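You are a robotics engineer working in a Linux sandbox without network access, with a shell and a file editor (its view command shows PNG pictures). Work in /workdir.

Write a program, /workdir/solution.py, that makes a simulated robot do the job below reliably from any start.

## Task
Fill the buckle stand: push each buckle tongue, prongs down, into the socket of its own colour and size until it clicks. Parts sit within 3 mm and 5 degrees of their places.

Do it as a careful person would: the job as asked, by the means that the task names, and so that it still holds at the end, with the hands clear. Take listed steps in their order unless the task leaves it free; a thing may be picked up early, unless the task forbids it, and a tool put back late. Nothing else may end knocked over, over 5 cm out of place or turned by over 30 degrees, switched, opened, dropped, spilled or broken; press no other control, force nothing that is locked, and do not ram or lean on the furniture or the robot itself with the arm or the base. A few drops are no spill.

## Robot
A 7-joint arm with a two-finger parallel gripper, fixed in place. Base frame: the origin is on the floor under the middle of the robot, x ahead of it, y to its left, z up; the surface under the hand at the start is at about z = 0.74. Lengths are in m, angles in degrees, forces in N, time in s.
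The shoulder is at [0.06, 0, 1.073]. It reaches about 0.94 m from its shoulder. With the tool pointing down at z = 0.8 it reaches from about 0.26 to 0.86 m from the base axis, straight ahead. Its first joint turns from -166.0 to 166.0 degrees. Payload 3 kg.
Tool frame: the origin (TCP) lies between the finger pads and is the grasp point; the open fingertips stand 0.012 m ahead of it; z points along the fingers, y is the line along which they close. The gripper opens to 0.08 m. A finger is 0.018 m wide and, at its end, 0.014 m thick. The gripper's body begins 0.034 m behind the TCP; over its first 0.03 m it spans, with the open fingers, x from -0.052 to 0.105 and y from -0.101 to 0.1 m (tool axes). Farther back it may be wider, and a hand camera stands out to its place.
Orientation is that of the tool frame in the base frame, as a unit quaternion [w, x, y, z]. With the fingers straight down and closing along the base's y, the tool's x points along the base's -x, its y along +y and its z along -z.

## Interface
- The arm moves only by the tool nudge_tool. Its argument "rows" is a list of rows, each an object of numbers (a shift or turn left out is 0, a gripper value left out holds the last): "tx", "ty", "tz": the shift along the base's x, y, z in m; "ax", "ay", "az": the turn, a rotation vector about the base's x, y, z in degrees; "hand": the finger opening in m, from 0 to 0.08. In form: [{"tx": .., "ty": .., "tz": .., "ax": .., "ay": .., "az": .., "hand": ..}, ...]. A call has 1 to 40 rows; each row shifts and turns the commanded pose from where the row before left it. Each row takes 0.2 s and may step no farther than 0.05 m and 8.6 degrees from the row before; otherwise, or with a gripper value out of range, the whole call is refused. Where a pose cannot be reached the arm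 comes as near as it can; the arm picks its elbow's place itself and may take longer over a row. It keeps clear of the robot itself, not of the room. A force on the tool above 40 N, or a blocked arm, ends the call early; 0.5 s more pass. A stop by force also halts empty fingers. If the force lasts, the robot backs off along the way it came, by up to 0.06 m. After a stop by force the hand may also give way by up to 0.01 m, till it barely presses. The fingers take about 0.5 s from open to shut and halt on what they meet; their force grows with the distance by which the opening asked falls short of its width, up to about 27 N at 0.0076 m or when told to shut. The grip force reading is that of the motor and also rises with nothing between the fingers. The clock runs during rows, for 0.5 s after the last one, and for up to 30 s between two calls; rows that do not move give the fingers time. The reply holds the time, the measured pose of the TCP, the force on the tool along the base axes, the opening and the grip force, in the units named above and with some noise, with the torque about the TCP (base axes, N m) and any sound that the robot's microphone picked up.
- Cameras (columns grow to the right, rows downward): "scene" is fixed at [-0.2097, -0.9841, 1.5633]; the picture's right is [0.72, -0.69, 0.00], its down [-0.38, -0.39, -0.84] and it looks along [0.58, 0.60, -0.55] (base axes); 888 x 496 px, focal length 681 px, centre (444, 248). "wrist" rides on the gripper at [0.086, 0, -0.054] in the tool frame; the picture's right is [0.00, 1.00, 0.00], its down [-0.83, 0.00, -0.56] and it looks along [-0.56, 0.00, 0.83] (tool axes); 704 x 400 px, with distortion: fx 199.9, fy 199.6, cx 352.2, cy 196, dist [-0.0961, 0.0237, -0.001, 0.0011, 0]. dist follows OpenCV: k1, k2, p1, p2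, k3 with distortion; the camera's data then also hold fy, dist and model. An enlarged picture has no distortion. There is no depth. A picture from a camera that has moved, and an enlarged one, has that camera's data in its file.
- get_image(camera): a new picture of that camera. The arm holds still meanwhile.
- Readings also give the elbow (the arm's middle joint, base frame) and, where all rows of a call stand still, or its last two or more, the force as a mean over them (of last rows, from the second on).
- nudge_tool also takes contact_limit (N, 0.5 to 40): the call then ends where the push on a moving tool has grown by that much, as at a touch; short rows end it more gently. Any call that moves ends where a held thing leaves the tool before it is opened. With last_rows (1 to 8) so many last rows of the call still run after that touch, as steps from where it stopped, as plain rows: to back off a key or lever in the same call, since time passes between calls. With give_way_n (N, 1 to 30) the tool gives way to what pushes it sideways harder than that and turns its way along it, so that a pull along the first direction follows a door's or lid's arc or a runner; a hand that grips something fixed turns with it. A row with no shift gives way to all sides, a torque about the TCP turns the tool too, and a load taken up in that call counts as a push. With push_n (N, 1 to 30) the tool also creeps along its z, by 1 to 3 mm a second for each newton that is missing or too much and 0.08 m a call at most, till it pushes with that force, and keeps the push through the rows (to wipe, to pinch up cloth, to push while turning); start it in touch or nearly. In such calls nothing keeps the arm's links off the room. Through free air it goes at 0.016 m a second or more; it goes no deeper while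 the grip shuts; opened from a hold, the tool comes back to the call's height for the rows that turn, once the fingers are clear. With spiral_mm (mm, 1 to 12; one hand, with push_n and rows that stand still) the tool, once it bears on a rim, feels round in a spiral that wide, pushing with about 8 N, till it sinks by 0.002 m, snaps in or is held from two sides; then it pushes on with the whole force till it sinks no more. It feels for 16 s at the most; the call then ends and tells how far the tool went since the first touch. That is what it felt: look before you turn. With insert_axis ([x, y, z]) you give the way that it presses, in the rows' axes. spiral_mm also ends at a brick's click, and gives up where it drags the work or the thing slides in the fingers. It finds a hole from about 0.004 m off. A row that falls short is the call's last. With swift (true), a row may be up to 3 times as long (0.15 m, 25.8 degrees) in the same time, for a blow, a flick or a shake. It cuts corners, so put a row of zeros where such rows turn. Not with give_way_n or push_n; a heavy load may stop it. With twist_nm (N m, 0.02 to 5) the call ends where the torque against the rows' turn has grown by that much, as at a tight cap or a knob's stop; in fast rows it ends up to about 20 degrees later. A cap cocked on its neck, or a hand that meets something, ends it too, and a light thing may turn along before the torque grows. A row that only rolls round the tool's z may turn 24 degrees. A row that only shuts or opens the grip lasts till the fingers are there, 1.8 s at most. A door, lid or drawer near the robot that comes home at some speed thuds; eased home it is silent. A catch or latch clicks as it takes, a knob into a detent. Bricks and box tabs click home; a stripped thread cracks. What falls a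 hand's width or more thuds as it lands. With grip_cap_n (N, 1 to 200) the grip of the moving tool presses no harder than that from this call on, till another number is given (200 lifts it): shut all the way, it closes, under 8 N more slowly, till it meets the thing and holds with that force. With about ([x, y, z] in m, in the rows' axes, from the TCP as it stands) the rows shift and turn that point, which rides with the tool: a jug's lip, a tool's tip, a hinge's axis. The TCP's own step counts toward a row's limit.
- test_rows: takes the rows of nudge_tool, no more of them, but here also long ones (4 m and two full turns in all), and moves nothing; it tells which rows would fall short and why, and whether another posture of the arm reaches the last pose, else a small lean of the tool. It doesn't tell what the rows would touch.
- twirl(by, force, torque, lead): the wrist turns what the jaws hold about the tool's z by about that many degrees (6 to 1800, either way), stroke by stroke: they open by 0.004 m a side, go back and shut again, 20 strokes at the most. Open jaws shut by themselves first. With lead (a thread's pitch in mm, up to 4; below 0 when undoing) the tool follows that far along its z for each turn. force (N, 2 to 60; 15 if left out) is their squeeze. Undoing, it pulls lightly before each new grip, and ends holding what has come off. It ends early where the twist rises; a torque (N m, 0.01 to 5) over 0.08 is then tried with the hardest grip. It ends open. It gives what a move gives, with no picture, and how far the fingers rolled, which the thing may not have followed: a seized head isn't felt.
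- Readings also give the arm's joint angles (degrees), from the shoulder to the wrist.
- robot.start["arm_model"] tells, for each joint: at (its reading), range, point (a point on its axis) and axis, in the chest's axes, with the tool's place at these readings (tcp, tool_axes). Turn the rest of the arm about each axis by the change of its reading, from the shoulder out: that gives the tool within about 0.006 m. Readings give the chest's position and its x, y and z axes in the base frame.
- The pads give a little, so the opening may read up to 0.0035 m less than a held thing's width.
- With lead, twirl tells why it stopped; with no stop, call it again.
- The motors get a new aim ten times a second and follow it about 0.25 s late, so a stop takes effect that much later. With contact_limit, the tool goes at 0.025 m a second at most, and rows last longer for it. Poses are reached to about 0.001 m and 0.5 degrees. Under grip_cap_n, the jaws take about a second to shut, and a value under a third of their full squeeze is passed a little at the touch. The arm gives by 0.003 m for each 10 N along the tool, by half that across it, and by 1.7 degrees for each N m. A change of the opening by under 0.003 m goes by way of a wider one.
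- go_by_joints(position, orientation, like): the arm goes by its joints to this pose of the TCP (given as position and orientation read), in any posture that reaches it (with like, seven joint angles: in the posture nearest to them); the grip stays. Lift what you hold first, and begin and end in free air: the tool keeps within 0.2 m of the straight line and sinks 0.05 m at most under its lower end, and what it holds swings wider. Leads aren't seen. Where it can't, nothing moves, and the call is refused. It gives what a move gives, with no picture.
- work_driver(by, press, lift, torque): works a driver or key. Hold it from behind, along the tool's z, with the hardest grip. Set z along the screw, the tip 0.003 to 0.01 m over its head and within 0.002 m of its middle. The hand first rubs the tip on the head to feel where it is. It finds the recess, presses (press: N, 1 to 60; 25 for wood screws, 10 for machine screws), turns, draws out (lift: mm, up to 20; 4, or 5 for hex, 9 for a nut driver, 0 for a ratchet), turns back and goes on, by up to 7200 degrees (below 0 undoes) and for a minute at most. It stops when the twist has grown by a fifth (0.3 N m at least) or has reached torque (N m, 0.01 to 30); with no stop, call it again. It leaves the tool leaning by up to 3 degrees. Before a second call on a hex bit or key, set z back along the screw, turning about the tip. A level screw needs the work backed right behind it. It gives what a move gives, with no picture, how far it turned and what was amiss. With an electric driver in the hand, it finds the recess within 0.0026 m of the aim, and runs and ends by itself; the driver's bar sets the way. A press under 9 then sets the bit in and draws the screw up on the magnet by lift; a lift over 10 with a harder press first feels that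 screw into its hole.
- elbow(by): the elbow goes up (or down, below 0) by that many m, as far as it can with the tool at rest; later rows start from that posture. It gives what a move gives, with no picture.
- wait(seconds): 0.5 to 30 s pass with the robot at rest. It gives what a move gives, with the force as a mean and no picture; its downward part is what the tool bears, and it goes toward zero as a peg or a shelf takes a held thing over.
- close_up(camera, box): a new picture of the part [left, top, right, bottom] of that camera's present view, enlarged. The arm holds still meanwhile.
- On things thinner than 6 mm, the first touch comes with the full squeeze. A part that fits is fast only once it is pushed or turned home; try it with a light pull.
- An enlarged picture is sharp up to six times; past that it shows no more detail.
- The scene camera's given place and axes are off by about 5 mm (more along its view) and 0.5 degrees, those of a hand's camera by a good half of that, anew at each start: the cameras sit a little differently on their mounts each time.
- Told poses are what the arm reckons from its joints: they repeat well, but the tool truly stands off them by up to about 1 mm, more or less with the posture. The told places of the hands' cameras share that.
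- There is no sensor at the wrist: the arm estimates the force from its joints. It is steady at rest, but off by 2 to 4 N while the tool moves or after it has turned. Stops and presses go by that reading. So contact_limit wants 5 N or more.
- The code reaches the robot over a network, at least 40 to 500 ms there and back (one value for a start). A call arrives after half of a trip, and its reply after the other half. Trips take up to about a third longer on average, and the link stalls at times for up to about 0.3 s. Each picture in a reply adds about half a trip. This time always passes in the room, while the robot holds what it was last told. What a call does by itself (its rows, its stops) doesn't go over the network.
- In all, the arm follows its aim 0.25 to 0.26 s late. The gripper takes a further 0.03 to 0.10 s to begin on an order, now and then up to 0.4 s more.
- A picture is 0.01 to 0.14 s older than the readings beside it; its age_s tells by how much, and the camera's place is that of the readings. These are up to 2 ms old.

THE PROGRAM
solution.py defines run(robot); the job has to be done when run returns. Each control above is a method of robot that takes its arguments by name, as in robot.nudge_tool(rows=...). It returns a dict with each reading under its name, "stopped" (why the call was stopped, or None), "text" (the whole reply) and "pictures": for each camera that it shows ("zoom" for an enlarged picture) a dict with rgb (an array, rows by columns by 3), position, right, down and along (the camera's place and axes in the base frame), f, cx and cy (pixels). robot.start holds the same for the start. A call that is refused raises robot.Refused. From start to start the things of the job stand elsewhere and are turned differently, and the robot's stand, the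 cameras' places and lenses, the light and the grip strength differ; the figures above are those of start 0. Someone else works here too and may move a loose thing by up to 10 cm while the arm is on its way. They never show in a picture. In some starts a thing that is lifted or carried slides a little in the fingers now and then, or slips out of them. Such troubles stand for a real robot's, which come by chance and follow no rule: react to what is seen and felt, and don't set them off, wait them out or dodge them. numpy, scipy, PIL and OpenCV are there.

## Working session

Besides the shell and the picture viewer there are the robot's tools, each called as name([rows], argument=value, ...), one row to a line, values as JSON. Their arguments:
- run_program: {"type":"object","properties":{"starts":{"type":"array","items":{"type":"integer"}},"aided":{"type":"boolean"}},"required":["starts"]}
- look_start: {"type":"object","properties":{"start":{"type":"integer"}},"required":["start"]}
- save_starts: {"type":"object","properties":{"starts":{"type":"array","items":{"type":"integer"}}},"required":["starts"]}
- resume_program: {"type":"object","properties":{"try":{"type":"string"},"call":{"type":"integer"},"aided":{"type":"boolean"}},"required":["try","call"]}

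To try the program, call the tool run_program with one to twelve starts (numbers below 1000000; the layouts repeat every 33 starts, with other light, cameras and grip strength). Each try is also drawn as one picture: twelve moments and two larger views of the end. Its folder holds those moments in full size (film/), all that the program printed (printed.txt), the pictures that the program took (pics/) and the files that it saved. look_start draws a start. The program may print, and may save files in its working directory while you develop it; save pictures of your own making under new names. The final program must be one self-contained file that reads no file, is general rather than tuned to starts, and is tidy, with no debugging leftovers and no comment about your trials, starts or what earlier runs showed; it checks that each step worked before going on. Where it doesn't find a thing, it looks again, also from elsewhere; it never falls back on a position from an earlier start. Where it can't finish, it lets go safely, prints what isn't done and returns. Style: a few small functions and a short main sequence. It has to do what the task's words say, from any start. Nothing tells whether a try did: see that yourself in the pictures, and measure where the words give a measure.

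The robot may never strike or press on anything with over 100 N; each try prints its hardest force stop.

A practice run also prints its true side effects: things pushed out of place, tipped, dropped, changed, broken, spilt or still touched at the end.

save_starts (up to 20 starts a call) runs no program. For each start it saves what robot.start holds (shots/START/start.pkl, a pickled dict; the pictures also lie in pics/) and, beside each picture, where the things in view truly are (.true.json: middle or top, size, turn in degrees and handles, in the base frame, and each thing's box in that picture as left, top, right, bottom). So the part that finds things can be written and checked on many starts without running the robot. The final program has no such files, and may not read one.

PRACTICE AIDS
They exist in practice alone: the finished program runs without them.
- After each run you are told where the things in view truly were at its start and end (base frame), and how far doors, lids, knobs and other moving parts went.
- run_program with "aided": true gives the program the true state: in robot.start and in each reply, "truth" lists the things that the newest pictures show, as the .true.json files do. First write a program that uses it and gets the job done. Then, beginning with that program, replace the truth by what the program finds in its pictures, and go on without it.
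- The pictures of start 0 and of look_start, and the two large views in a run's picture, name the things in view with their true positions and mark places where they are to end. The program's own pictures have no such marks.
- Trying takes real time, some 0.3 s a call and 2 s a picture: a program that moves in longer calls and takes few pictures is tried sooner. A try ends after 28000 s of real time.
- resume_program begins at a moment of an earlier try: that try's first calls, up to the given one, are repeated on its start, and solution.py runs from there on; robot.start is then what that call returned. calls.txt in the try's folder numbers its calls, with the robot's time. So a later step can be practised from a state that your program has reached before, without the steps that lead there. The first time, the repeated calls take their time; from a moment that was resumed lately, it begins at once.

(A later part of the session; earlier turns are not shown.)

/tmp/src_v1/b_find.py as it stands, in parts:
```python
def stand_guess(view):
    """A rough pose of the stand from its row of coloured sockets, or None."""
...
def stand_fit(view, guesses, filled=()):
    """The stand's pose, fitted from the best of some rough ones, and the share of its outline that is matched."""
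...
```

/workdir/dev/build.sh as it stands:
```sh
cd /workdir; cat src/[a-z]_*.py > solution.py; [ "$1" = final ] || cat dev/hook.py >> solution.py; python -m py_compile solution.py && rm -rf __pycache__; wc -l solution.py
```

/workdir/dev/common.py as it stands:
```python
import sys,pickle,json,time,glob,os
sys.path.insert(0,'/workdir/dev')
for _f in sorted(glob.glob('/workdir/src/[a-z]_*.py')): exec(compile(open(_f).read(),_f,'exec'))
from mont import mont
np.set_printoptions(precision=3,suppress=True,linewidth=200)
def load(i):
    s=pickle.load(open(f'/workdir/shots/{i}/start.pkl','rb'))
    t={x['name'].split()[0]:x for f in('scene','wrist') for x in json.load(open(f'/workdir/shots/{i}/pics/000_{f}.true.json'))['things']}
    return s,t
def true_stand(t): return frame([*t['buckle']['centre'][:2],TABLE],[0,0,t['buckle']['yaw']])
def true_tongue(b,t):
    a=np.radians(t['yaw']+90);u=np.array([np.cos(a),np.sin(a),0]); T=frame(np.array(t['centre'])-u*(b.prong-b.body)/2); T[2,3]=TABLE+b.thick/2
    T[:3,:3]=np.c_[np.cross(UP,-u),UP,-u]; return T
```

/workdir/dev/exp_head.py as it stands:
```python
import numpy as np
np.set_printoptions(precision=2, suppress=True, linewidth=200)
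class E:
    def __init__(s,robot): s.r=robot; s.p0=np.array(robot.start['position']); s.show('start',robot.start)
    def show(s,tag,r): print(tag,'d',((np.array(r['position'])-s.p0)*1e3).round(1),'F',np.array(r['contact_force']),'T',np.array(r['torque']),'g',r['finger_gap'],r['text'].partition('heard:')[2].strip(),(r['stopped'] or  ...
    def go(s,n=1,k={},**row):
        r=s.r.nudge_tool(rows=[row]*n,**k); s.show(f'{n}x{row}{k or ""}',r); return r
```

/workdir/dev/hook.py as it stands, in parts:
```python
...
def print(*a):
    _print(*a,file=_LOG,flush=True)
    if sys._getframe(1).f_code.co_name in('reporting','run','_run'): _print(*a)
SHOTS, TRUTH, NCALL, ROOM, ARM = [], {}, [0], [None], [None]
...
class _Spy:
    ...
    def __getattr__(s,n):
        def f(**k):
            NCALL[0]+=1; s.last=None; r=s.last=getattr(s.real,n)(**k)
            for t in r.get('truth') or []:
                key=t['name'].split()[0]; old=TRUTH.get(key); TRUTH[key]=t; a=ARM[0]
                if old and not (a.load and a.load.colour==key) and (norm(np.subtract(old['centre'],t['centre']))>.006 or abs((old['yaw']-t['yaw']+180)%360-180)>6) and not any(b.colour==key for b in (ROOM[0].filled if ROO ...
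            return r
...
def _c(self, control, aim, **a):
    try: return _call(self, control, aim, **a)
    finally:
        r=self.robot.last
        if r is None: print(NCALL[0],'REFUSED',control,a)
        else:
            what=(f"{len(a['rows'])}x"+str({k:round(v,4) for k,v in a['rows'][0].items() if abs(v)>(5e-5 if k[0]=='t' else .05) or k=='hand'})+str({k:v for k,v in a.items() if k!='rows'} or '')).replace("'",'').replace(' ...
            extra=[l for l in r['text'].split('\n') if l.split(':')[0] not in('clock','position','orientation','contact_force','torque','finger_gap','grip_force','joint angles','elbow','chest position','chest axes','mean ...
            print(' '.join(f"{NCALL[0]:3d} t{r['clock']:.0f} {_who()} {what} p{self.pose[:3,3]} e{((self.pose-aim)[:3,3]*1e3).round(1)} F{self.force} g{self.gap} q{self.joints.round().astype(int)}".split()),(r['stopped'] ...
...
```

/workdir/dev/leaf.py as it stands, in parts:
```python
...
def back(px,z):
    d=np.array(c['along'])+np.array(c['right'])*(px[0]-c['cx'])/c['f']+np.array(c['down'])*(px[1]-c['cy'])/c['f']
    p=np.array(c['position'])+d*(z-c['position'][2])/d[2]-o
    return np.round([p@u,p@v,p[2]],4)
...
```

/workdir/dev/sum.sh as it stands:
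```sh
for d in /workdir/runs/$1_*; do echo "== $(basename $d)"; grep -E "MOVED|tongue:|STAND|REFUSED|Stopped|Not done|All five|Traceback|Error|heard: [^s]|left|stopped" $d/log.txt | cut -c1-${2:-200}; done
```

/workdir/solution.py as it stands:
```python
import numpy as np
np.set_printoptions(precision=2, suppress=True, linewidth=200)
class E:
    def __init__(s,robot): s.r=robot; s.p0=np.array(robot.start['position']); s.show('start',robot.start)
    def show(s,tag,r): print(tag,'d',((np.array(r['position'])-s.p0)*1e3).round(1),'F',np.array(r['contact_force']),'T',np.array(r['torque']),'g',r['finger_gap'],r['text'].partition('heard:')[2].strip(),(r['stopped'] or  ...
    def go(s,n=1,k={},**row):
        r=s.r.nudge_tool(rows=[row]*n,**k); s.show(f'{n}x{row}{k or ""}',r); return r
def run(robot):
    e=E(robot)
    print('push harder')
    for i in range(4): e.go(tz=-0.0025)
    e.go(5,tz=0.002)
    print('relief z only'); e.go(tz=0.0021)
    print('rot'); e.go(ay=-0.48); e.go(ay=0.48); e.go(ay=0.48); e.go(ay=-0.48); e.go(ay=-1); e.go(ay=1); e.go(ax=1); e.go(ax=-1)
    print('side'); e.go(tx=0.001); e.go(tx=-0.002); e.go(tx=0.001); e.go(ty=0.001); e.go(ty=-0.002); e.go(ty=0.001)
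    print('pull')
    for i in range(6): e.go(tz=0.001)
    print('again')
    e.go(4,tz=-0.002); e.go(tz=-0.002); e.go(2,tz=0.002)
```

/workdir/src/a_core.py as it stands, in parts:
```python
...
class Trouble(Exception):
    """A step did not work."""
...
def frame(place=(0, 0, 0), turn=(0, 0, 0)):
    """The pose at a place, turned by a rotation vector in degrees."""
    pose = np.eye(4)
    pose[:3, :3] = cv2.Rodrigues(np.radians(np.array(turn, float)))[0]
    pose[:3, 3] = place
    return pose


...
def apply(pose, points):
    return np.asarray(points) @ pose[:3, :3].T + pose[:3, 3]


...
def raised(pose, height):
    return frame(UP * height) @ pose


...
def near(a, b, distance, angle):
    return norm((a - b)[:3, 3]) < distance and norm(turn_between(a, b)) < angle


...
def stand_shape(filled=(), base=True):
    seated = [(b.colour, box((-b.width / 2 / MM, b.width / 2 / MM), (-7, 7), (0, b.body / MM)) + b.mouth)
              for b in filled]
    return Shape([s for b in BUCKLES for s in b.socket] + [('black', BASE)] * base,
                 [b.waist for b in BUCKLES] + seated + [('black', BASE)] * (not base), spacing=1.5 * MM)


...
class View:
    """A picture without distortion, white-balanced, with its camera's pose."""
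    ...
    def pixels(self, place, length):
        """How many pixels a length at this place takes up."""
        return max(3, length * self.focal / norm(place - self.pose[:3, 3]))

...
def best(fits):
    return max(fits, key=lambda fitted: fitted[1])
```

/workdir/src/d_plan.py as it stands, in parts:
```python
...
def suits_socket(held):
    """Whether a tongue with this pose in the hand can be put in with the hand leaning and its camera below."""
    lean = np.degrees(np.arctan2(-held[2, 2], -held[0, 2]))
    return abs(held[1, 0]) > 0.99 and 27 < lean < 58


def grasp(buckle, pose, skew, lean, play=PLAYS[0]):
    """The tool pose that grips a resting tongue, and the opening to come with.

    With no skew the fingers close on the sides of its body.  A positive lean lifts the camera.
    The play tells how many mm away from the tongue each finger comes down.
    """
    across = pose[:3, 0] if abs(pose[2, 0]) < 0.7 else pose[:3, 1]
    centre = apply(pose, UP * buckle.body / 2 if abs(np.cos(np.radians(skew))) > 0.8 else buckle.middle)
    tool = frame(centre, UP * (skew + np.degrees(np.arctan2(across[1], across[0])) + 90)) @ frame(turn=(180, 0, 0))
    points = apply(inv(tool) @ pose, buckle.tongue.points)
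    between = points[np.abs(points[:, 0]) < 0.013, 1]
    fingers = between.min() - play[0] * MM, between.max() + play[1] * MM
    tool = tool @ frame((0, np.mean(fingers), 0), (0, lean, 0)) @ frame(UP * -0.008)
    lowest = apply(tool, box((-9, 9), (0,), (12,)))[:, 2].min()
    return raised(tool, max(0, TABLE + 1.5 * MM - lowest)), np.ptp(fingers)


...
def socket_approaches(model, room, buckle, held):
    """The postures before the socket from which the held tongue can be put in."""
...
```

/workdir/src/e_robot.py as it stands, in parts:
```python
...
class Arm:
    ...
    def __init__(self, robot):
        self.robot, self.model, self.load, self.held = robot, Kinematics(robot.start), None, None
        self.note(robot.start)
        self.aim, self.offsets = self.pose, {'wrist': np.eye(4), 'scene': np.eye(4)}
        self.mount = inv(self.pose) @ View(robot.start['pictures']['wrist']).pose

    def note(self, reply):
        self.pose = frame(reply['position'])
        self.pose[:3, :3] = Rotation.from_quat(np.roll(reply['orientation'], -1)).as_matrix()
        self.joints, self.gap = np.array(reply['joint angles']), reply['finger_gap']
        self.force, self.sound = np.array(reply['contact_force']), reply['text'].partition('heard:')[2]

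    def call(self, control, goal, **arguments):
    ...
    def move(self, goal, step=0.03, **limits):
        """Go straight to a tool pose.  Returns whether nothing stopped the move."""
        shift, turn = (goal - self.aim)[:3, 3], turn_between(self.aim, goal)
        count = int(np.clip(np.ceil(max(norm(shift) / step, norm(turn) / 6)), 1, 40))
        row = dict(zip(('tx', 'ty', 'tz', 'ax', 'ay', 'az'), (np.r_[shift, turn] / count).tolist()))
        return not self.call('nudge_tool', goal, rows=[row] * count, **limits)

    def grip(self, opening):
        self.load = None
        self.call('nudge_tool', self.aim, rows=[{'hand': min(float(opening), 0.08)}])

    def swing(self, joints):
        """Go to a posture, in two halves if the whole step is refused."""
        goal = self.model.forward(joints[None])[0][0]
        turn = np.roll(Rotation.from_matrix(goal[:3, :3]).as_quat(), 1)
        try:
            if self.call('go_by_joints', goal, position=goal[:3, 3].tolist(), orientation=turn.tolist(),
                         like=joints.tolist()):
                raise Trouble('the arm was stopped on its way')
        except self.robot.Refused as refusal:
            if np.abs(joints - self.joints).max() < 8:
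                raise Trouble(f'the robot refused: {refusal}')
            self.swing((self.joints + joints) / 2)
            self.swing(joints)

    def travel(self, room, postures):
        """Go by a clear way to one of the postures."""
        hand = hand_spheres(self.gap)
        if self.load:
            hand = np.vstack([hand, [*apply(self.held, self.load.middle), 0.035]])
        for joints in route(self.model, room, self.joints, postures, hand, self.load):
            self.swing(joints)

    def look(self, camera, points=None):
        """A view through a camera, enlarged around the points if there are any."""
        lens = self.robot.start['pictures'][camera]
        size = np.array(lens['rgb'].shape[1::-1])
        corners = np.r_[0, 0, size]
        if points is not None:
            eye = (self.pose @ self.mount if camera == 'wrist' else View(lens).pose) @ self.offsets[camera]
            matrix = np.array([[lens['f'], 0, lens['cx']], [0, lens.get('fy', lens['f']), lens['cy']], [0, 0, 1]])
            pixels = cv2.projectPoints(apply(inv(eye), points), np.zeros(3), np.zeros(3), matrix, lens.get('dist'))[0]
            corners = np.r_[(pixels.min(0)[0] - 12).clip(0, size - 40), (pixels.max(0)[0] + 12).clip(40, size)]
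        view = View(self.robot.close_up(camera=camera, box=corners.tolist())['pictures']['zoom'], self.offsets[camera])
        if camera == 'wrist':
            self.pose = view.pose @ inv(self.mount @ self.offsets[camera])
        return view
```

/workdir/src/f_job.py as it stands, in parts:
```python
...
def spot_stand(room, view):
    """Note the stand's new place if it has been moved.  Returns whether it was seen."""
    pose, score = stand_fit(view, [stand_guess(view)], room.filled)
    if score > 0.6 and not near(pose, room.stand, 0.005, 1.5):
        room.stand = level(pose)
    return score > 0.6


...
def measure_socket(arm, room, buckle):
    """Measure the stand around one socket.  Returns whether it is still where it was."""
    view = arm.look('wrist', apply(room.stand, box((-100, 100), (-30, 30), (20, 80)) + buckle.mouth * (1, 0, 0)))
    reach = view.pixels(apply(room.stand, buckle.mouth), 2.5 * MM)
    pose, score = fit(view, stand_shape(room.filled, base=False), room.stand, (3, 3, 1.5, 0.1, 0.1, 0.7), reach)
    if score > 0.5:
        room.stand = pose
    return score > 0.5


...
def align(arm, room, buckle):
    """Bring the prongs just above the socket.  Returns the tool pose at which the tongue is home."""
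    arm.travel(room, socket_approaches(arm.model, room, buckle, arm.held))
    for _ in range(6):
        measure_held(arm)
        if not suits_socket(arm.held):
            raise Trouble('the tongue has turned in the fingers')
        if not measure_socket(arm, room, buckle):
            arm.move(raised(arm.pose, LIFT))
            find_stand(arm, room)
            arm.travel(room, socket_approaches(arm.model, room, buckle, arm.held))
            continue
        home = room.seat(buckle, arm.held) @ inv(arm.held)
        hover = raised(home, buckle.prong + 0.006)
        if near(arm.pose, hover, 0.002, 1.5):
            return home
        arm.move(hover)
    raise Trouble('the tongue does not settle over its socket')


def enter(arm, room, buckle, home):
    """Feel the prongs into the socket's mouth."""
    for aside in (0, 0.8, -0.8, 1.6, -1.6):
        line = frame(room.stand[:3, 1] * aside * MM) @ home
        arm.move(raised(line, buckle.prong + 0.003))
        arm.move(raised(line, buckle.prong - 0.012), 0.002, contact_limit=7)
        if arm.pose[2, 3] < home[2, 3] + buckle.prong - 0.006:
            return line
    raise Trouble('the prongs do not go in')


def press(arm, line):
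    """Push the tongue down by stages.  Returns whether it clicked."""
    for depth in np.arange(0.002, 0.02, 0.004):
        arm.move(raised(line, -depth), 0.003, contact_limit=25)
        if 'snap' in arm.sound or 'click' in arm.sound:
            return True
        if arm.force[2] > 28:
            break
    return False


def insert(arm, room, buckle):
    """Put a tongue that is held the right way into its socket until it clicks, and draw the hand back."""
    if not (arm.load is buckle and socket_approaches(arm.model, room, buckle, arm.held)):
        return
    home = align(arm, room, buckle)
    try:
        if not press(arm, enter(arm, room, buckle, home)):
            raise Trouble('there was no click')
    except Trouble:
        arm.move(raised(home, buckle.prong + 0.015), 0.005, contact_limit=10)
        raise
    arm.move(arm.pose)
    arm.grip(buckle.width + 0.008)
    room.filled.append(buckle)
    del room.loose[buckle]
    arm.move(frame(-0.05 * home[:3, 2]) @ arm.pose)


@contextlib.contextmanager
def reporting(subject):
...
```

resume_program(try="014_start21", call=90)

```text
start 21: the program ran to its end; ended at 151 s after 29 calls; force stops 0; side effects: buckle green is still touched; picture: runs/017_start21/film.png
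truly, at the start (base frame, m): buckle stand middle [0.669, -0.258, 0.781], turned -89.0 degrees; orange buckle tongue middle [0.523, -0.479, 0.746], turned -57.0 degrees; green buckle tongue middle [0.577, 0.067, 0.746], turned -118.0 degrees; red buckle tongue middle [0.739, -0.472, 0.747], turned -98.0 degrees; blue buckle tongue middle [0.586, -0.032, 0.747], turned -43.0 degrees; black buckle tongue middle [0.55, -0.187, 0.748], turned -86.0 degrees
truly, at the end (base frame, m): buckle stand middle [0.669, -0.258, 0.781], turned -89.0 degrees; orange buckle tongue middle [0.668, -0.125, 0.805], turned 91.0 degrees; green buckle tongue middle [0.668, -0.177, 0.807], turned 92.0 degrees; red buckle tongue middle [0.739, -0.472, 0.747], turned -98.0 degrees; blue buckle tongue middle [0.586, -0.032, 0.747], turned -43.0 degrees; black buckle tongue middle [0.55, -0.187, 0.748], turned -86.0 degrees; leaflet middle [0.846, -0.192, 0.873], turned -85.0 degrees
 T [-0.21 -0.13  0.15] g 0.0325  
1x{'tz': -0.0025} d [-0.2 -0.1  0. ] F [-3.   0.1 17.1] T [-0.1  -0.15  0.08] g 0.0325  
1x{'tz': -0.0025} d [-0.3 -0.1 -0.1] F [-4.7  0.6 22.2] T [-0.12 -0.21  0.03] g 0.0325  
1x{'tz': -0.0025} d [-0.3 -0.1 -0.1] F [-5.2  1.2 27.7] T [-0.04 -0.11  0.04] g 0.0322  
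5x{'tz': 0.002} d [-0.3  0.   0. ] F [-1.5 -1.3  4.1] T [-0.22 -0.38 -0.08] g 0.0325  
relief z only
1x{'tz': 0.0021} d [-0.2  0.   0. ] F [ 0.  -2.4 -0.6] T [-0.28 -0.3  -0.09] g 0.0325  
rot
1x{'ay': -0.48} d [-0.3  0.   0. ] F [ 0.  -2.6  0.1] T [-0.44 -0.07 -0.18] g 0.0325  
1x{'ay': 0.48} d [-0.2  0.   0. ] F [-0.3 -3.1  0.8] T [-0.44 -0.06 -0.24] g 0.0325  
1x{'ay': 0.48} d [-0.2  0.   0.1] F [-1.3 -2.7 -0.2] T [-0.29 -0.25 -0.27] g 0.0325  
1x{'ay': -0.48} d [-0.3  0.   0.1] F [-1.3 -3.8 -0.1] T [-0.29 -0.11 -0.17] g 0.0322  
1x{'ay': -1} d [-0.4  0.   0. ] F [ 0.8 -5.   0. ] T [-0.07  0.26 -0.14] g 0.0325  
1x{'ay': 1} d [-0.3  0.   0. ] F [-1.4 -4.4 -0.7] T [-0.26 -0.22  0.  ] g 0.0325  
1x{'ax': 1} d [-0.3 -0.1  0.1] F [-0.5 -4.3  0. ] T [-0.4   0.04 -0.08] g 0.0325  
1x{'ax': -1} d [-0.3  0.   0.1] F [-0.6 -4.  -0.1] T [-0.07 -0.06 -0.21] g 0.0322  
side
1x{'tx': 0.001} d [-0.3  0.   0.1] F [-3.  -3.2  0.3] T [-0.06  0.05 -0.2 ] g 0.0322  
1x{'tx': -0.002} d [-0.3  0.   0.1] F [ 3.1 -3.4  0.4] T [-0.07  0.05 -0.26] g 0.0322  
1x{'tx': 0.001} d [-0.3  0.   0.1] F [-0.9 -3.  -0.6] T [-0.16 -0.18 -0.29] g 0.0322  
1x{'ty': 0.001} d [-0.3  0.   0.1] F [-1.1 -3.4 -0.8] T [-0.16 -0.17 -0.29] g 0.0322  
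1x{'ty': -0.002} d [-0.3 -0.1  0.1] F [-2.1 -0.9 -0.8] T [-0.22 -0.22 -0.39] g 0.0322  
1x{'ty': 0.001} d [-0.3 -0.1  0.1] F [-1.6 -0.2 -0.7] T [-0.18 -0.17 -0.33] g 0.0322  
pull
1x{'tz': 0.001} d [-0.2  0.   0.1] F [-2.3 -1.9 -4.7] T [-0.19 -0.26 -0.33] g 0.0322  
1x{'tz': 0.001} d [-0.2  0.   0.1] F [-3.4 -1.9 -7. ] T [-0.31 -0.29 -0.37] g 0.0322  
1x{'tz': 0.001} d [-0.2  0.   0.1] F [ -3.   -1.7 -10.4] T [-0.33 -0.35 -0.36] g 0.0322  
1x{'tz': 0.001} d [0.1 0.1 5.5] F [-1.8 -1.7 -0.8] T [-0.15 -0.03 -0.06] g 0.0322 pop 
1x{'tz': 0.001} d [0.2 0.1 4.9] F [ 0.6 -1.2 -0.2] T [-0.14  0.01 -0.16] g 0.0322  
1x{'tz': 0.001} d [0.  0.2 6.2] F [ 0.9 -0.5  0.2] T [-0.09  0.   -0.16] g 0.0322  
again
4x{'tz': -0.002} d [-0.4 -0.2  0.1] F [-1.9 -0.5  4.1] T [-0.31 -0.17 -0.08] g 0.0322 snap 
1x{'tz': -0.002} d [-0.4 -0.2  0.1] F [-1.7 -1.4  7.7] T [-0.3  -0.13 -0.09] g 0.0322  
2x{'tz': 0.002} d [-0.3 -0.1  0.1] F [ 0.3 -1.3 -0.4] T [-0.33 -0.12 -0.14] g 0.0322
```

```bash
cd /workdir && cat runs/017_start21/printed.txt | cut -c1-140
```

```text
start d [0. 0. 0.] F [-0.9 -0.1  6.4] T [-0.05 -0.05 -0.03] g 0.0325 snap 
push harder
1x{'tz': -0.0025} d [-0.1  0.   0. ] F [-3.  -0.2 11.7] T [-0.21 -0.13  0.15] g 0.0325  
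1x{'tz': -0.0025} d [-0.2 -0.1  0. ] F [-3.   0.1 17.1] T [-0.1  -0.15  0.08] g 0.0325  
1x{'tz': -0.0025} d [-0.3 -0.1 -0.1] F [-4.7  0.6 22.2] T [-0.12 -0.21  0.03] g 0.0325  
1x{'tz': -0.0025} d [-0.3 -0.1 -0.1] F [-5.2  1.2 27.7] T [-0.04 -0.11  0.04] g 0.0322  
5x{'tz': 0.002} d [-0.3  0.   0. ] F [-1.5 -1.3  4.1] T [-0.22 -0.38 -0.08] g 0.0325  
relief z only
1x{'tz': 0.0021} d [-0.2  0.   0. ] F [ 0.  -2.4 -0.6] T [-0.28 -0.3  -0.09] g 0.0325  
rot
1x{'ay': -0.48} d [-0.3  0.   0. ] F [ 0.  -2.6  0.1] T [-0.44 -0.07 -0.18] g 0.0325  
1x{'ay': 0.48} d [-0.2  0.   0. ] F [-0.3 -3.1  0.8] T [-0.44 -0.06 -0.24] g 0.0325  
1x{'ay': 0.48} d [-0.2  0.   0.1] F [-1.3 -2.7 -0.2] T [-0.29 -0.25 -0.27] g 0.0325  
1x{'ay': -0.48} d [-0.3  0.   0.1] F [-1.3 -3.8 -0.1] T [-0.29 -0.11 -0.17] g 0.0322  
1x{'ay': -1} d [-0.4  0.   0. ] F [ 0.8 -5.   0. ] T [-0.07  0.26 -0.14] g 0.0325  
1x{'ay': 1} d [-0.3  0.   0. ] F [-1.4 -4.4 -0.7] T [-0.26 -0.22  0.  ] g 0.0325  
1x{'ax': 1} d [-0.3 -0.1  0.1] F [-0.5 -4.3  0. ] T [-0.4   0.04 -0.08] g 0.0325  
1x{'ax': -1} d [-0.3  0.   0.1] F [-0.6 -4.  -0.1] T [-0.07 -0.06 -0.21] g 0.0322  
side
1x{'tx': 0.001} d [-0.3  0.   0.1] F [-3.  -3.2  0.3] T [-0.06  0.05 -0.2 ] g 0.0322  
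1x{'tx': -0.002} d [-0.3  0.   0.1] F [ 3.1 -3.4  0.4] T [-0.07  0.05 -0.26] g 0.0322  
1x{'tx': 0.001} d [-0.3  0.   0.1] F [-0.9 -3.  -0.6] T [-0.16 -0.18 -0.29] g 0.0322  
1x{'ty': 0.001} d [-0.3  0.   0.1] F [-1.1 -3.4 -0.8] T [-0.16 -0.17 -0.29] g 0.0322  
1x{'ty': -0.002} d [-0.3 -0.1  0.1] F [-2.1 -0.9 -0.8] T [-0.22 -0.22 -0.39] g 0.0322  
1x{'ty': 0.001} d [-0.3 -0.1  0.1] F [-1.6 -0.2 -0.7] T [-0.18 -0.17 -0.33] g 0.0322  
pull
1x{'tz': 0.001} d [-0.2  0.   0.1] F [-2.3 -1.9 -4.7] T [-0.19 -0.26 -0.33] g 0.0322  
1x{'tz': 0.001} d [-0.2  0.   0.1] F [-3.4 -1.9 -7. ] T [-0.31 -0.29 -0.37] g 0.0322  
1x{'tz': 0.001} d [-0.2  0.   0.1] F [ -3.   -1.7 -10.4] T [-0.33 -0.35 -0.36] g 0.0322  
1x{'tz': 0.001} d [0.1 0.1 5.5] F [-1.8 -1.7 -0.8] T [-0.15 -0.03 -0.06] g 0.0322 pop 
1x{'tz': 0.001} d [0.2 0.1 4.9] F [ 0.6 -1.2 -0.2] T [-0.14  0.01 -0.16] g 0.0322  
1x{'tz': 0.001} d [0.  0.2 6.2] F [ 0.9 -0.5  0.2] T [-0.09  0.   -0.16] g 0.0322  
again
4x{'tz': -0.002} d [-0.4 -0.2  0.1] F [-1.9 -0.5  4.1] T [-0.31 -0.17 -0.08] g 0.0322 snap 
1x{'tz': -0.002} d [-0.4 -0.2  0.1] F [-1.7 -1.4  7.7] T [-0.3  -0.13 -0.09] g 0.0322  
2x{'tz': 0.002} d [-0.3 -0.1  0.1] F [ 0.3 -1.3 -0.4] T [-0.33 -0.12 -0.14] g 0.0322  
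```

```bash
cd /workdir && cat dev/exp_head.py > solution.py; cat >> solution.py <<'EOF'
def run(robot):
    e=E(robot)
    e.go(tz=0.002); e.go(tz=-0.002)
    e.go(ty=-0.001); e.go(ty=0.002); e.go(ty=-0.001)
    e.go(tx=-0.001); e.go(tx=0.002); e.go(tx=-0.001)
    e.go(tz=0.0035); e.go(hand=0.036); e.go(hand=0); e.go(tz=-0.003); e.go(tz=0.003)
    e.go(2,tz=0.003); e.go(3,tz=-0.003)
EOF
grep -B9 "^50 t" runs/014_start17/log.txt | grep -v " t[0-9]" | cut -c1-150;  grep SURVEY runs/014_start*/log.txt | cut -c1-90
```

```text
   45 wrist insert/align/measur fit orange 0.87 moved [-0.  -0.1 -0.1] [ 1.4 -0.1 -0.2]
   held [ 7.6  0.5 14.3] lean 31.3 x [-0.007  1.    -0.003] tries 1 best 0.87
   46 wrist insert/align/measur fit stand 0.75 moved [ 0.8 -2.2 -1.6] [ 0.  -0.   0.1]
   48 wrist insert/align/measur fit orange 0.80 moved [-0.   0.2 -0. ] [ 0.2 -0.  -0. ]
   held [ 7.7  0.4 14.2] lean 31.1 x [-0.008  1.    -0.003] tries 1 best 0.80
   49 wrist insert/align/measur fit stand 0.68 moved [ 0.4  0.9 -0.2] [-0.  0. -0.]
runs/014_start11/log.txt:SURVEY wrist [-0.4 -0.2  1.7] [-0.21 -0.04 -0.04] stand [0.452 0.
runs/014_start12/log.txt:SURVEY wrist [ 3.1 -0.4 -2.3] [ 0.1  -0.54 -0.32] stand [0.5586 0
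runs/014_start17/log.txt:SURVEY wrist [ 4.4  0.3 -4.4] [-0.13  0.11  0.07] stand [ 0.7704 
runs/014_start18/log.txt:SURVEY wrist [-2.9 -3.2 -5.7] [-0.32  0.12  0.09] stand [0.7101 0
runs/014_start2/log.txt:SURVEY wrist [-2.8 -2.   2.7] [-0.05  0.1   0.13] stand [ 0.2768 -
runs/014_start21/log.txt:SURVEY wrist [-1.3  0.9  0.8] [-0.09 -0.    0.04] stand [ 0.669  
runs/014_start28/log.txt:SURVEY wrist [ 0.4  0.  -0.4] [-0.17 -0.03 -0.01] stand [0.4242 0
runs/014_start3/log.txt:SURVEY wrist [ 1.7  0.  -3.8] [-0.15 -0.26 -0.12] stand [ 0.6905 -
runs/014_start30/log.txt:SURVEY wrist [ 2.8 -0.3  3.1] [-0.37 -0.07 -0.08] stand [ 0.3975 
runs/014_start32/log.txt:SURVEY wrist [-1.   0.1  5. ] [-0.26 -0.22 -0.16] stand [0.6841 0
runs/014_start4/log.txt:SURVEY wrist [-1.9 -0.1 -1. ] [-0.16  0.08  0.08] stand [ 0.566  -
runs/014_start6/log.txt:SURVEY wrist [ 0.6  0.4 -7.3] [-0.1  -0.1  -0.08] stand [0.6964 0.
```

resume_program(try="014_start17", call=52)

```text
start 17: the program ran to its end; ended at 93 s after 15 calls; force stops 0; side effects: buckle stand is still touched; buckle orange is still touched; picture: runs/018_start17/film.png
truly, at the start (base frame, m): buckle stand middle [0.77, -0.185, 0.781], turned -99.0 degrees; orange buckle tongue middle [0.657, -0.551, 0.746], turned -56.0 degrees; green buckle tongue middle [0.598, 0.072, 0.746], turned -88.0 degrees; red buckle tongue middle [0.75, -0.447, 0.747], turned -128.0 degrees; blue buckle tongue middle [0.832, 0.047, 0.747], turned -71.0 degrees; black buckle tongue middle [0.635, -0.164, 0.748], turned -62.0 degrees
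truly, at the end (base frame, m): buckle stand middle [0.771, -0.185, 0.781], turned -99.0 degrees; orange buckle tongue middle [0.791, -0.054, 0.807], turned 81.0 degrees; green buckle tongue middle [0.598, 0.072, 0.746], turned -88.0 degrees; red buckle tongue middle [0.75, -0.447, 0.747], turned -128.0 degrees; blue buckle tongue middle [0.832, 0.047, 0.747], turned -71.0 degrees; black buckle tongue middle [0.635, -0.164, 0.748], turned -62.0 degrees; leaflet middle [0.959, -0.265, 0.873], turned -92.0 degrees
start d [0. 0. 0.] F [-1.5 -0.5  9.5] T [ 0.09 -0.01  0.14] g 0.0275  
1x{'tz': 0.002} d [0. 0. 0.] F [-1.4 -0.1  5.4] T [0.08 0.04 0.04] g 0.0275  
1x{'tz': -0.002} d [0. 0. 0.] F [-2.1 -0.4  9.8] T [0.06 0.09 0.02] g 0.0275  
1x{'ty': -0.001} d [0. 0. 0.] F [-2.5  1.6  9.8] T [0.06 0.19 0.08] g 0.0275  
1x{'ty': 0.002} d [0. 0. 0.] F [-1.7 -0.7  9.3] T [0.09 0.11 0.12] g 0.0275  
1x{'ty': -0.001} d [0. 0. 0.] F [-1.7 -0.3 10. ] T [0.11 0.11 0.02] g 0.0275  
1x{'tx': -0.001} d [-0.3 -0.1  0. ] F [1.4 1.2 9.1] T [0.13 0.1  0.01] g 0.0275  
1x{'tx': 0.002} d [ 0.  -0.1  0. ] F [-3.7  0.7  9.5] T [0.07 0.03 0.02] g 0.0275  
1x{'tx': -0.001} d [ 0.  -0.1  0. ] F [-1.4  0.1  8.9] T [ 0.1   0.07 -0.07] g 0.0275  
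1x{'tz': 0.0035} d [ 0.1 -0.1  0.3] F [-1.2 -0.1  3.4] T [0.02 0.01 0.03] g 0.0275  
1x{'hand': 0.036} d [-0.2 -0.1 -0.6] F [-0.9  0.  -0.6] T [-0.04  0.04  0.07] g 0.0365  
1x{'hand': 0} d [-0.2 -0.3 -0.6] F [-0.9 -0.4 -0.8] T [-0.02  0.01  0.03] g 0.0278  
1x{'tz': -0.003} d [-0.2 -0.3 -0.6] F [-1.2 -0.5  5.9] T [ 0.02  0.15 -0.01] g 0.0278  
1x{'tz': 0.003} d [-0.2 -0.3 -0.6] F [-0.3 -0.3 -0.7] T [0.03 0.03 0.01] g 0.0278  
2x{'tz': 0.003} d [ 0.4 -0.7  1.1] F [ -1.3   0.  -15.4] T [ 0.    0.01 -0.24] g 0.0278  
3x{'tz': -0.003} d [ 0.6 -0.1 -0.9] F [ 1.7 -0.7  3.6] T [-0.02  0.16  0.  ] g 0.0278
```

```bash
cd /workdir && cat > dev/margins.py <<'EOF'
import re,sys,glob,numpy as np
for f in sorted(glob.glob(f'/workdir/runs/{sys.argv[1]}_*/log.txt')):
    out=[];h=None
    for l in open(f):
        m=re.search(r'held \[(.*?)\] lean ([-\d.]+)',l)
        if m: h=np.array(m[1].split(),float);lean=float(m[2])
        m=re.search(r'fit (orange|green|red|blue|black)',l)
        if m: c=m[1]
        if 'press/move' in l and 'x{tz-0.002}' not in l:
            a=np.radians(lean); sh=re.search(r'sh ([-\d.]+)',l)[1]
            out.append(f"{c[:3]} m{(h[0]-9)*np.cos(a)+(h[2]-12)*np.sin(a):.1f} l{lean:.0f} sh{sh}"+('' if 'snap' in l else ' NOSNAP'))
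        if 'pop' in l: out[-1]+=' POP'
    print(f.split('/')[-2],' | '.join(out))
EOF
python dev/margins.py 014
```

```text
014_start11 ora m5.9 l46 sh1.4 | gre m4.4 l40 sh1.0 | bla m3.8 l46 sh0.9 | red m3.1 l45 sh0.9 | blu m3.9 l46 sh1.1
014_start12 ora m2.8 l45 sh0.4 | gre m4.3 l46 sh0.9 POP | red m4.4 l46 sh0.6 | blu m6.3 l46 sh0.8 | bla m3.6 l46 sh0.4
014_start17 ora m0.0 l31 sh1.5 NOSNAP | ora m1.1 l45 sh0.8 | gre m4.1 l46 sh1.1 | red m3.7 l46 sh1.2 | blu m2.7 l45 sh1.0 | bla m3.6 l46 sh1.4
014_start18 ora m1.1 l46 sh0.3 | gre m2.5 l46 sh0.3 | red m5.7 l45 sh0.6 | blu m5.1 l45 sh0.2 | bla m3.2 l46 sh0.7
014_start2 ora m2.0 l46 sh1.1 | gre m1.7 l38 sh1.0 | red m3.3 l46 sh1.1 | blu m0.9 l38 sh1.1 | bla m6.5 l45 sh0.9
014_start21 ora m4.7 l46 sh-0.1 | gre m5.4 l46 sh0.2 POP | red m4.3 l46 sh0.3 | blu m3.7 l45 sh0.0 | bla m3.9 l45 sh0.2
014_start28 ora m3.9 l51 sh0.7 | gre m5.0 l50 sh0.7 | red m5.2 l38 sh0.2 | blu m7.9 l48 sh1.0 | bla m6.7 l45 sh0.7
014_start3 ora m4.6 l46 sh-0.0 | gre m5.8 l48 sh0.2 | red m8.2 l50 sh-0.2 | blu m11.7 l49 sh0.0 | bla m5.9 l45 sh-0.1
014_start30 ora m3.9 l46 sh-0.4 | gre m2.4 l45 sh-0.3 | red m5.6 l46 sh0.0 | blu m8.9 l44 sh-0.0 | bla m9.7 l53 sh0.2
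014_start32 ora m4.4 l47 sh-0.2 | gre m5.5 l47 sh0.0 | red m13.0 l43 sh-0.4 | blu m5.5 l38 sh-0.3 | bla m6.1 l46 sh0.2
014_start4 ora m9.2 l44 sh0.9 | gre m9.2 l47 sh1.3 | red m8.7 l48 sh1.5 | blu m5.0 l56 sh1.5 | bla m8.3 l47 sh1.0
014_start6 ora m3.6 l46 sh0.3 | gre m2.9 l39 sh0.1 | red m9.9 l46 sh0.4 | blu m5.5 l46 sh0.7 | bla m6.8 l44 sh0.9 NOSNAP
```

```bash
cd /workdir && f() { grep -E "^ *($2) " runs/014_start$1/log.txt | sed -E "s/ e\[[^]]*\] F\[[^]]*\]//; s/'orientation': \[[^]]*\]//; s/([0-9]\.[0-9]{2})[0-9]+/\1/g" | cut -c1-200; echo; }; f 11 "8[3-9]|9[0-8]|12[89]|13[0-5]"; f 28 "15[0-2]|16[6-9]|17[0-7]"; python dev/show.py 014_start28 "[152,168,170]" 2 1
```

```text
83 t119 insert/grip 1x{hand0.04} p[0.39 0.56 0.82 ] g0.04 q[123 70 -58 106 140 10 -68]   
84 t120 insert/move 2x{tx-0.01, ty-0.01, tz0.01, az0.14} p[0.36 0.53 0.85] g0.04 q[130 65 -61 115 140 10 -70]   
   86 scene pick/find_t/spot_t STAND UPDATE [-0.6  4.3  1. ] [-0.  -0.  -0.1]
   87 scene pick/find_t/spot_t guess red 0.98 at [0.80 0.35 0.74] up [-0.  1. -0.] yaw -100.0 true [0.8, 0.35, 0.74] -100.0 90
88 t126 pick/grip 1x{hand0.05} p[0.36 0.53 0.85] g0.05 q[130 64 -61 115 140 10 -69]   
89 REFUSED go_by_joints {'position': [0.25, 0.42, 0.85], , 'like': [150.27, 53.86, -60.16, 134.71, 142.12, -3.06, -69.40]}
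90 t128 pick/travel/swing/swing [140 59 -61 125 141 3 -69] p[0.30 0.48 0.85] g0.05 q[141 60 -61 126 139 5 -66]   
91 REFUSED go_by_joints {'position': [0.25, 0.42, 0.85], , 'like': [150.27, 53.86, -60.16, 134.71, 142.12, -3.06, -69.40]}
92 REFUSED go_by_joints {'position': [0.28, 0.45, 0.85], , 'like': [145.68, 57.13, -60.63, 130.10, 140.51, 0.76, -67.55]}
   95 scene pick/find_t/spot_t guess red 0.97 at [0.80 0.35 0.74] up [-0.  1. -0.] yaw -100.0 true [0.8, 0.35, 0.74] -100.0 90
96 REFUSED go_by_joints {'position': [0.19, 0.37, 0.85], , 'like': [157.46, 44.74, -56.92, 141.37, 141.88, -12.14, -65.70]}
97 REFUSED go_by_joints {'position': [0.24, 0.43, 0.85], , 'like': [149.28, 52.57, -59.01, 133.43, 140.39, -3.77, -65.70]}
98 REFUSED go_by_joints {'position': [0.27, 0.46, 0.85], , 'like': [145.19, 56.48, -60.05, 129.46, 139.64, 0.41, -65.70]}
   129 wrist pick/find_t/spot_t guess black 0.89 at [0.40 0.33 0.74] up [-0.  1.  0.] yaw -62.7 true [0.40, 0.33, 0.74] -63.0 90
130 t165 pick/grip 1x{hand0.07} p[0.30 0.48 0.85] g0.07 q[141 60 -61 126 139 4 -66]   
131 t167 pick/travel/swing [135 49 -55 132 103 4 -59] p[0.31 0.46 0.85] g0.07 q[134 48 -54 132 103 2 -61]   
132 t169 pick/travel/swing [124 34 -51 138 68 7 -53] p[0.32 0.44 0.84 ] g0.07 q[127 37 -53 138 71 10 -54]   
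133 t171 pick/travel/swing [108 24 -44 141 31 15 -47] p[0.33 0.42 0.83] g0.07 q[105 23 -42 141 28 14 -44]   
134 t173 pick/travel/swing [ 92 20 -33 140 -6 20 -40] p[0.34 0.40 0.83] g0.07 q[ 89 19 -31 140 -8 20 -38]   
135 t175 pick/travel/swing [ 77 18 -23 141 -42 22 -34] p[0.35 0.38 0.82] g0.07 q[ 75 18 -21 140 -43 22 -33]   

150 t215 pick/travel/swing [ 57 13 13 139 -58 40 -28] p[0.26 0.42 0.85 ] g0.06 q[ 56 14 15 139 -58 41 -28]   
151 t217 pick/travel/swing [ 78 26 4 131 -91 41 -35] p[0.19 0.51 0.80 ] g0.06 q[ 77 26 6 131 -91 42 -34]   
   152 wrist pick/find_t/spot_t STAND UPDATE [ 14.5 -14.3   0. ] [ 0.   0.  -0.2]
   166 wrist insert/align/measur fit blue 0.97 moved [ 0.  -1.8  0.2] [-4.  -0.2 -0.3]
   167 wrist insert/align/measur fit stand 0.23 moved [ 2.4 -3.7 -1.4] [ 0.  -0.   0.2]
168 t240 insert/align/move 2x{tx-0.00, ty-0.00, tz0.02, ax-0.05, ay0.10} p[0.40 0.25 0.93] g0.04 q[ -77 69 90 162 -128 46 73]  TIP [ -1.1 -60.4  65.2] sh 98.0 Fy 2.6 
   169 wrist insert/align/find_s stand unseen
   170 scene insert/align/find_s STAND UPDATE [-13.7  12.    0. ] [0.  0.  0.1]
171 REFUSED go_by_joints {'position': [0.37, 0.21, 0.93], , 'like': [-92.96, 77.65, 79.08, 167.63, -124.23, 30.99, 72.59]}
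172 t244 insert/align/travel/swing/swing [ -85 73 85 165 -126 39 73] p[0.38 0.23 0.92] g0.04 q[ -85 73 85 165 -126 39 73]   
173 REFUSED go_by_joints {'position': [0.37, 0.21, 0.93], , 'like': [-92.96, 77.65, 79.08, 167.63, -124.23, 30.99, 72.59]}
174 REFUSED go_by_joints {'position': [0.37, 0.22, 0.93], , 'like': [-88.93, 75.52, 81.89, 166.31, -125.26, 34.84, 72.69]}
175 t246 let_go/travel/swing [ -87 78 80 164 -127 35 73] p[0.38 0.23 0.92] g0.04 q[ -86 77 80 164 -127 34 73]   
176 t247 let_go/travel/swing [ -69 64 80 160 -128 27 54] p[0.34 0.28 0.90 ] g0.04 q[ -70 65 79 160 -128 28 53]   
177 t249 let_go/travel/swing [ -42 29 79 152 -129 16 35] p[0.30 0.34 0.87] g0.04 q[ -43 30 80 153 -128 17 34]   
```

View /workdir/dev/t.png

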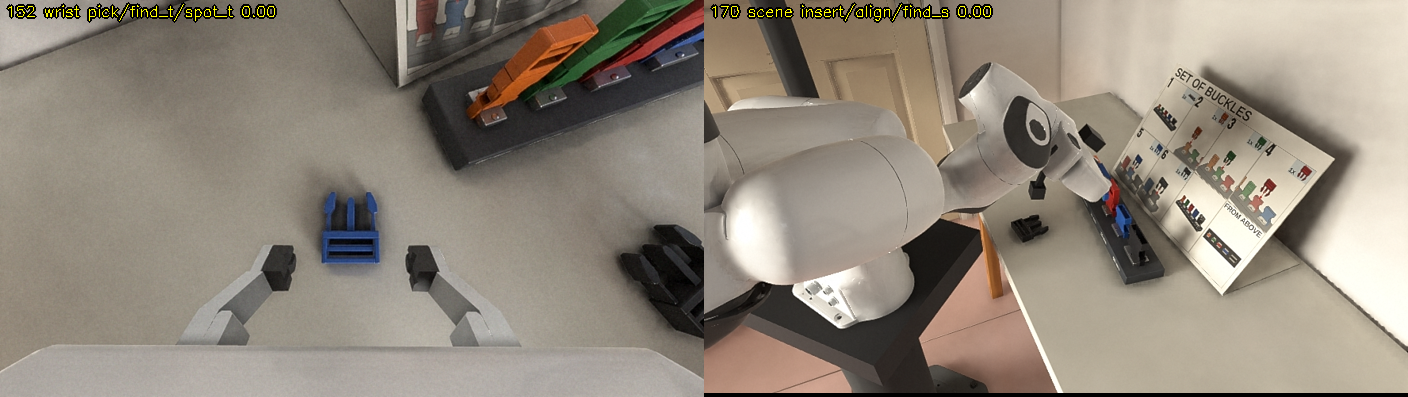

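```bash
cd /workdir && python - <<'EOF'
def sub(f,a,b):
    s=open(f).read(); assert s.count(a)==1,(f,a,s.count(a)); open(f,'w').write(s.replace(a,b))
f='src/e_robot.py'
sub(f,"        self.note(robot.start)\n","        self.latched = False\n        self.note(robot.start)\n")
sub(f,"""        self.force, self.sound = np.array(reply['contact_force']), reply['text'].partition('heard:')[2]
""","""        self.force = np.array(reply['contact_force'])
        self.listen(reply)

    def listen(self, reply):
        \"\"\"A buckle snaps as its catch takes and pops as it lets go.\"\"\"
        sound = reply['text'].partition('heard:')[2]
        self.latched = (self.latched or 'snap' in sound or 'click' in sound) and 'pop' not in sound
""")
sub(f,'''    def swing(self, joints):
        """Go to a posture, in two halves if the whole step is refused."""''','''    def swing(self, joints, halvings=2):
        """Go to a posture.  A step that is refused is halved, and at last made as a straight move."""''')
sub(f,'''        except self.robot.Refused as refusal:
            if np.abs(joints - self.joints).max() < 8:
                raise Trouble(f'the robot refused: {refusal}')
            self.swing((self.joints + joints) / 2)
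            self.swing(joints)
''','''        except self.robot.Refused:
            if halvings:
                self.swing((self.joints + joints) / 2, halvings - 1)
                self.swing(joints, halvings - 1)
            else:
                self.move(goal)
''')
f='src/d_plan.py'
sub(f,'''    """Whether a tongue with this pose in the hand can be put in with the hand leaning and its camera below."""
    lean = np.degrees(np.arctan2(-held[2, 2], -held[0, 2]))
    return abs(held[1, 0]) > 0.99 and 27 < lean < 58
''','''    """Whether a tongue held like this can go in with the hand leaning, its camera below and its fingers off the rim."""
    lean = np.degrees(np.arctan2(-held[2, 2], -held[0, 2]))
    return abs(held[1, 0]) > 0.99 and 27 < lean < 58 and apply(inv(held), (9 * MM, 0, 12 * MM))[2] > 1.5 * MM
''')
sub(f,"UP * buckle.body / 2 if","UP * (buckle.body / 2 + 2 * MM) if")
f='src/f_job.py'
sub(f,'''    pose, score = stand_fit(view, [stand_guess(view)], room.filled)
    if score > 0.6 and not near(pose, room.stand, 0.005, 1.5):
''','''    guess = stand_guess(view)
    pose, score = stand_fit(view, [] if guess is None else [room.stand, guess], room.filled)
    if score > 0.6 and not near(pose, room.stand, 0.007, 2):
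''')
sub(f,'''    reach = view.pixels(apply(room.stand, buckle.mouth), 2.5 * MM)
    pose, score = fit(view, stand_shape(room.filled, base=False), room.stand, (3, 3, 1.5, 0.1, 0.1, 0.7), reach)
''','''    shape, unit = stand_shape(room.filled, base=False), view.pixels(apply(room.stand, buckle.mouth), 2.5 * MM)
    pose, score = best(fit(view, shape, room.stand, (3 * k, 3 * k, 1.5, 0.1, 0.1, 0.7 * k), unit * k) for k in (1, 3))
''')
s=open(f).read()
a=s.index('def enter('); b=s.index('@contextlib.contextmanager')
s=s[:a]+'''def enter(arm, room, buckle, home):
    """Feel the prongs into the socket's mouth.  Returns whether they are in."""
    for aside in (0, 0.8, -0.8, 1.6, -1.6):
        line = frame(room.stand[:3, 1] * aside * MM) @ home
        arm.move(raised(line, buckle.prong + 0.003))
        arm.move(raised(line, buckle.prong - 0.012), 0.002, contact_limit=7)
        if arm.pose[2, 3] < home[2, 3] + buckle.prong - 0.006:
            return True
    return False


def press(arm, home):
    """Push the tongue down by stages until it clicks, and try it with a light pull.  Returns whether it is fast."""
    arm.latched = False
    for depth in np.arange(0.002, 0.02, 0.004):
        arm.move(raised(arm.aim, home[2, 3] - depth - arm.aim[2, 3]), 0.003, contact_limit=25)
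        if arm.latched or arm.force[2] > 25:
            break
    seated = arm.pose
    arm.move(raised(seated, 0.002), 0.002)
    risen = arm.pose[2, 3] - seated[2, 3]
    arm.move(seated)
    return arm.latched and risen < 0.001


def release(arm, buckle):
    """Open the hand and draw it back.  If the catch lets go meanwhile, take hold again.  Returns whether it held."""
    seated = arm.aim
    arm.grip(buckle.width + 0.008)
    arm.move(seated @ frame(UP * -0.05))
    if arm.latched:
        return True
    arm.move(seated, 0.005, contact_limit=8)
    arm.grip(0)
    arm.load = buckle
    return False


def insert(arm, room, buckle):
    """Put a tongue that is held the right way into its socket until it is fast, and draw the hand back."""
    if not (arm.load is buckle and socket_approaches(arm.model, room, buckle, arm.held)):
        return
    arm.travel(room, socket_approaches(arm.model, room, buckle, arm.held))
    for _ in range(3):
        home = align(arm, room, buckle)
        if enter(arm, room, buckle, home) and press(arm, home) and release(arm, buckle):
            room.filled.append(buckle)
            del room.loose[buckle]
            return
        arm.move(raised(arm.pose, home[2, 3] + buckle.prong + 0.01 - arm.pose[2, 3]), 0.005)
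    raise Trouble('it does not click home')


'''+s[b:]
s=s.replace('''is home."""
    arm.travel(room, socket_approaches(arm.model, room, buckle, arm.held))
''','''is home."""
''')
open(f,'w').write(s)
f='src/e_robot.py'
sub(f,"""        view = View(self.robot.close_up(camera=camera, box=corners.tolist())['pictures']['zoom'], self.offsets[camera])
""","""        reply = self.robot.close_up(camera=camera, box=corners.tolist())
        self.listen(reply)
        view = View(reply['pictures']['zoom'], self.offsets[camera])
""")
f='dev/hook.py'
sub(f,"            for t in r.get('truth') or []:","            if n=='close_up' and 'heard' in r['text']: print(NCALL[0],'close_up',r['text'][r['text'].index('heard'):][:40])\n            for t in r.get('truth') or []:")
sub(f,"print(NCALL[0],'REFUSED',control,a)","print(NCALL[0],'REFUSED',np.round(a.get('like',0)).astype(int))")
EOF
sed -i 's/|heard: \[^s\]|left|stopped"/|heard: [^s]|heard: snap[^'"'"']|left|stopped" /; s/log.txt | cut/log.txt | grep -v "let_go.move.*the force on the tool changed" | cut/' dev/sum.sh; cat dev/sum.sh; bash dev/build.sh; bash dev/pt.sh
```

```text
for d in /workdir/runs/$1_*; do echo "== $(basename $d)"; grep -E "MOVED|tongue:|STAND|REFUSED|Stopped|Not done|All five|Traceback|Error|heard: [^s]|heard: snap[^']|left|stopped"  $d/log.txt | grep -v "let_go.move.*the force on the tool changed" | cut -c1-${2:-200}; done
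1048 solution.py
20
0
```

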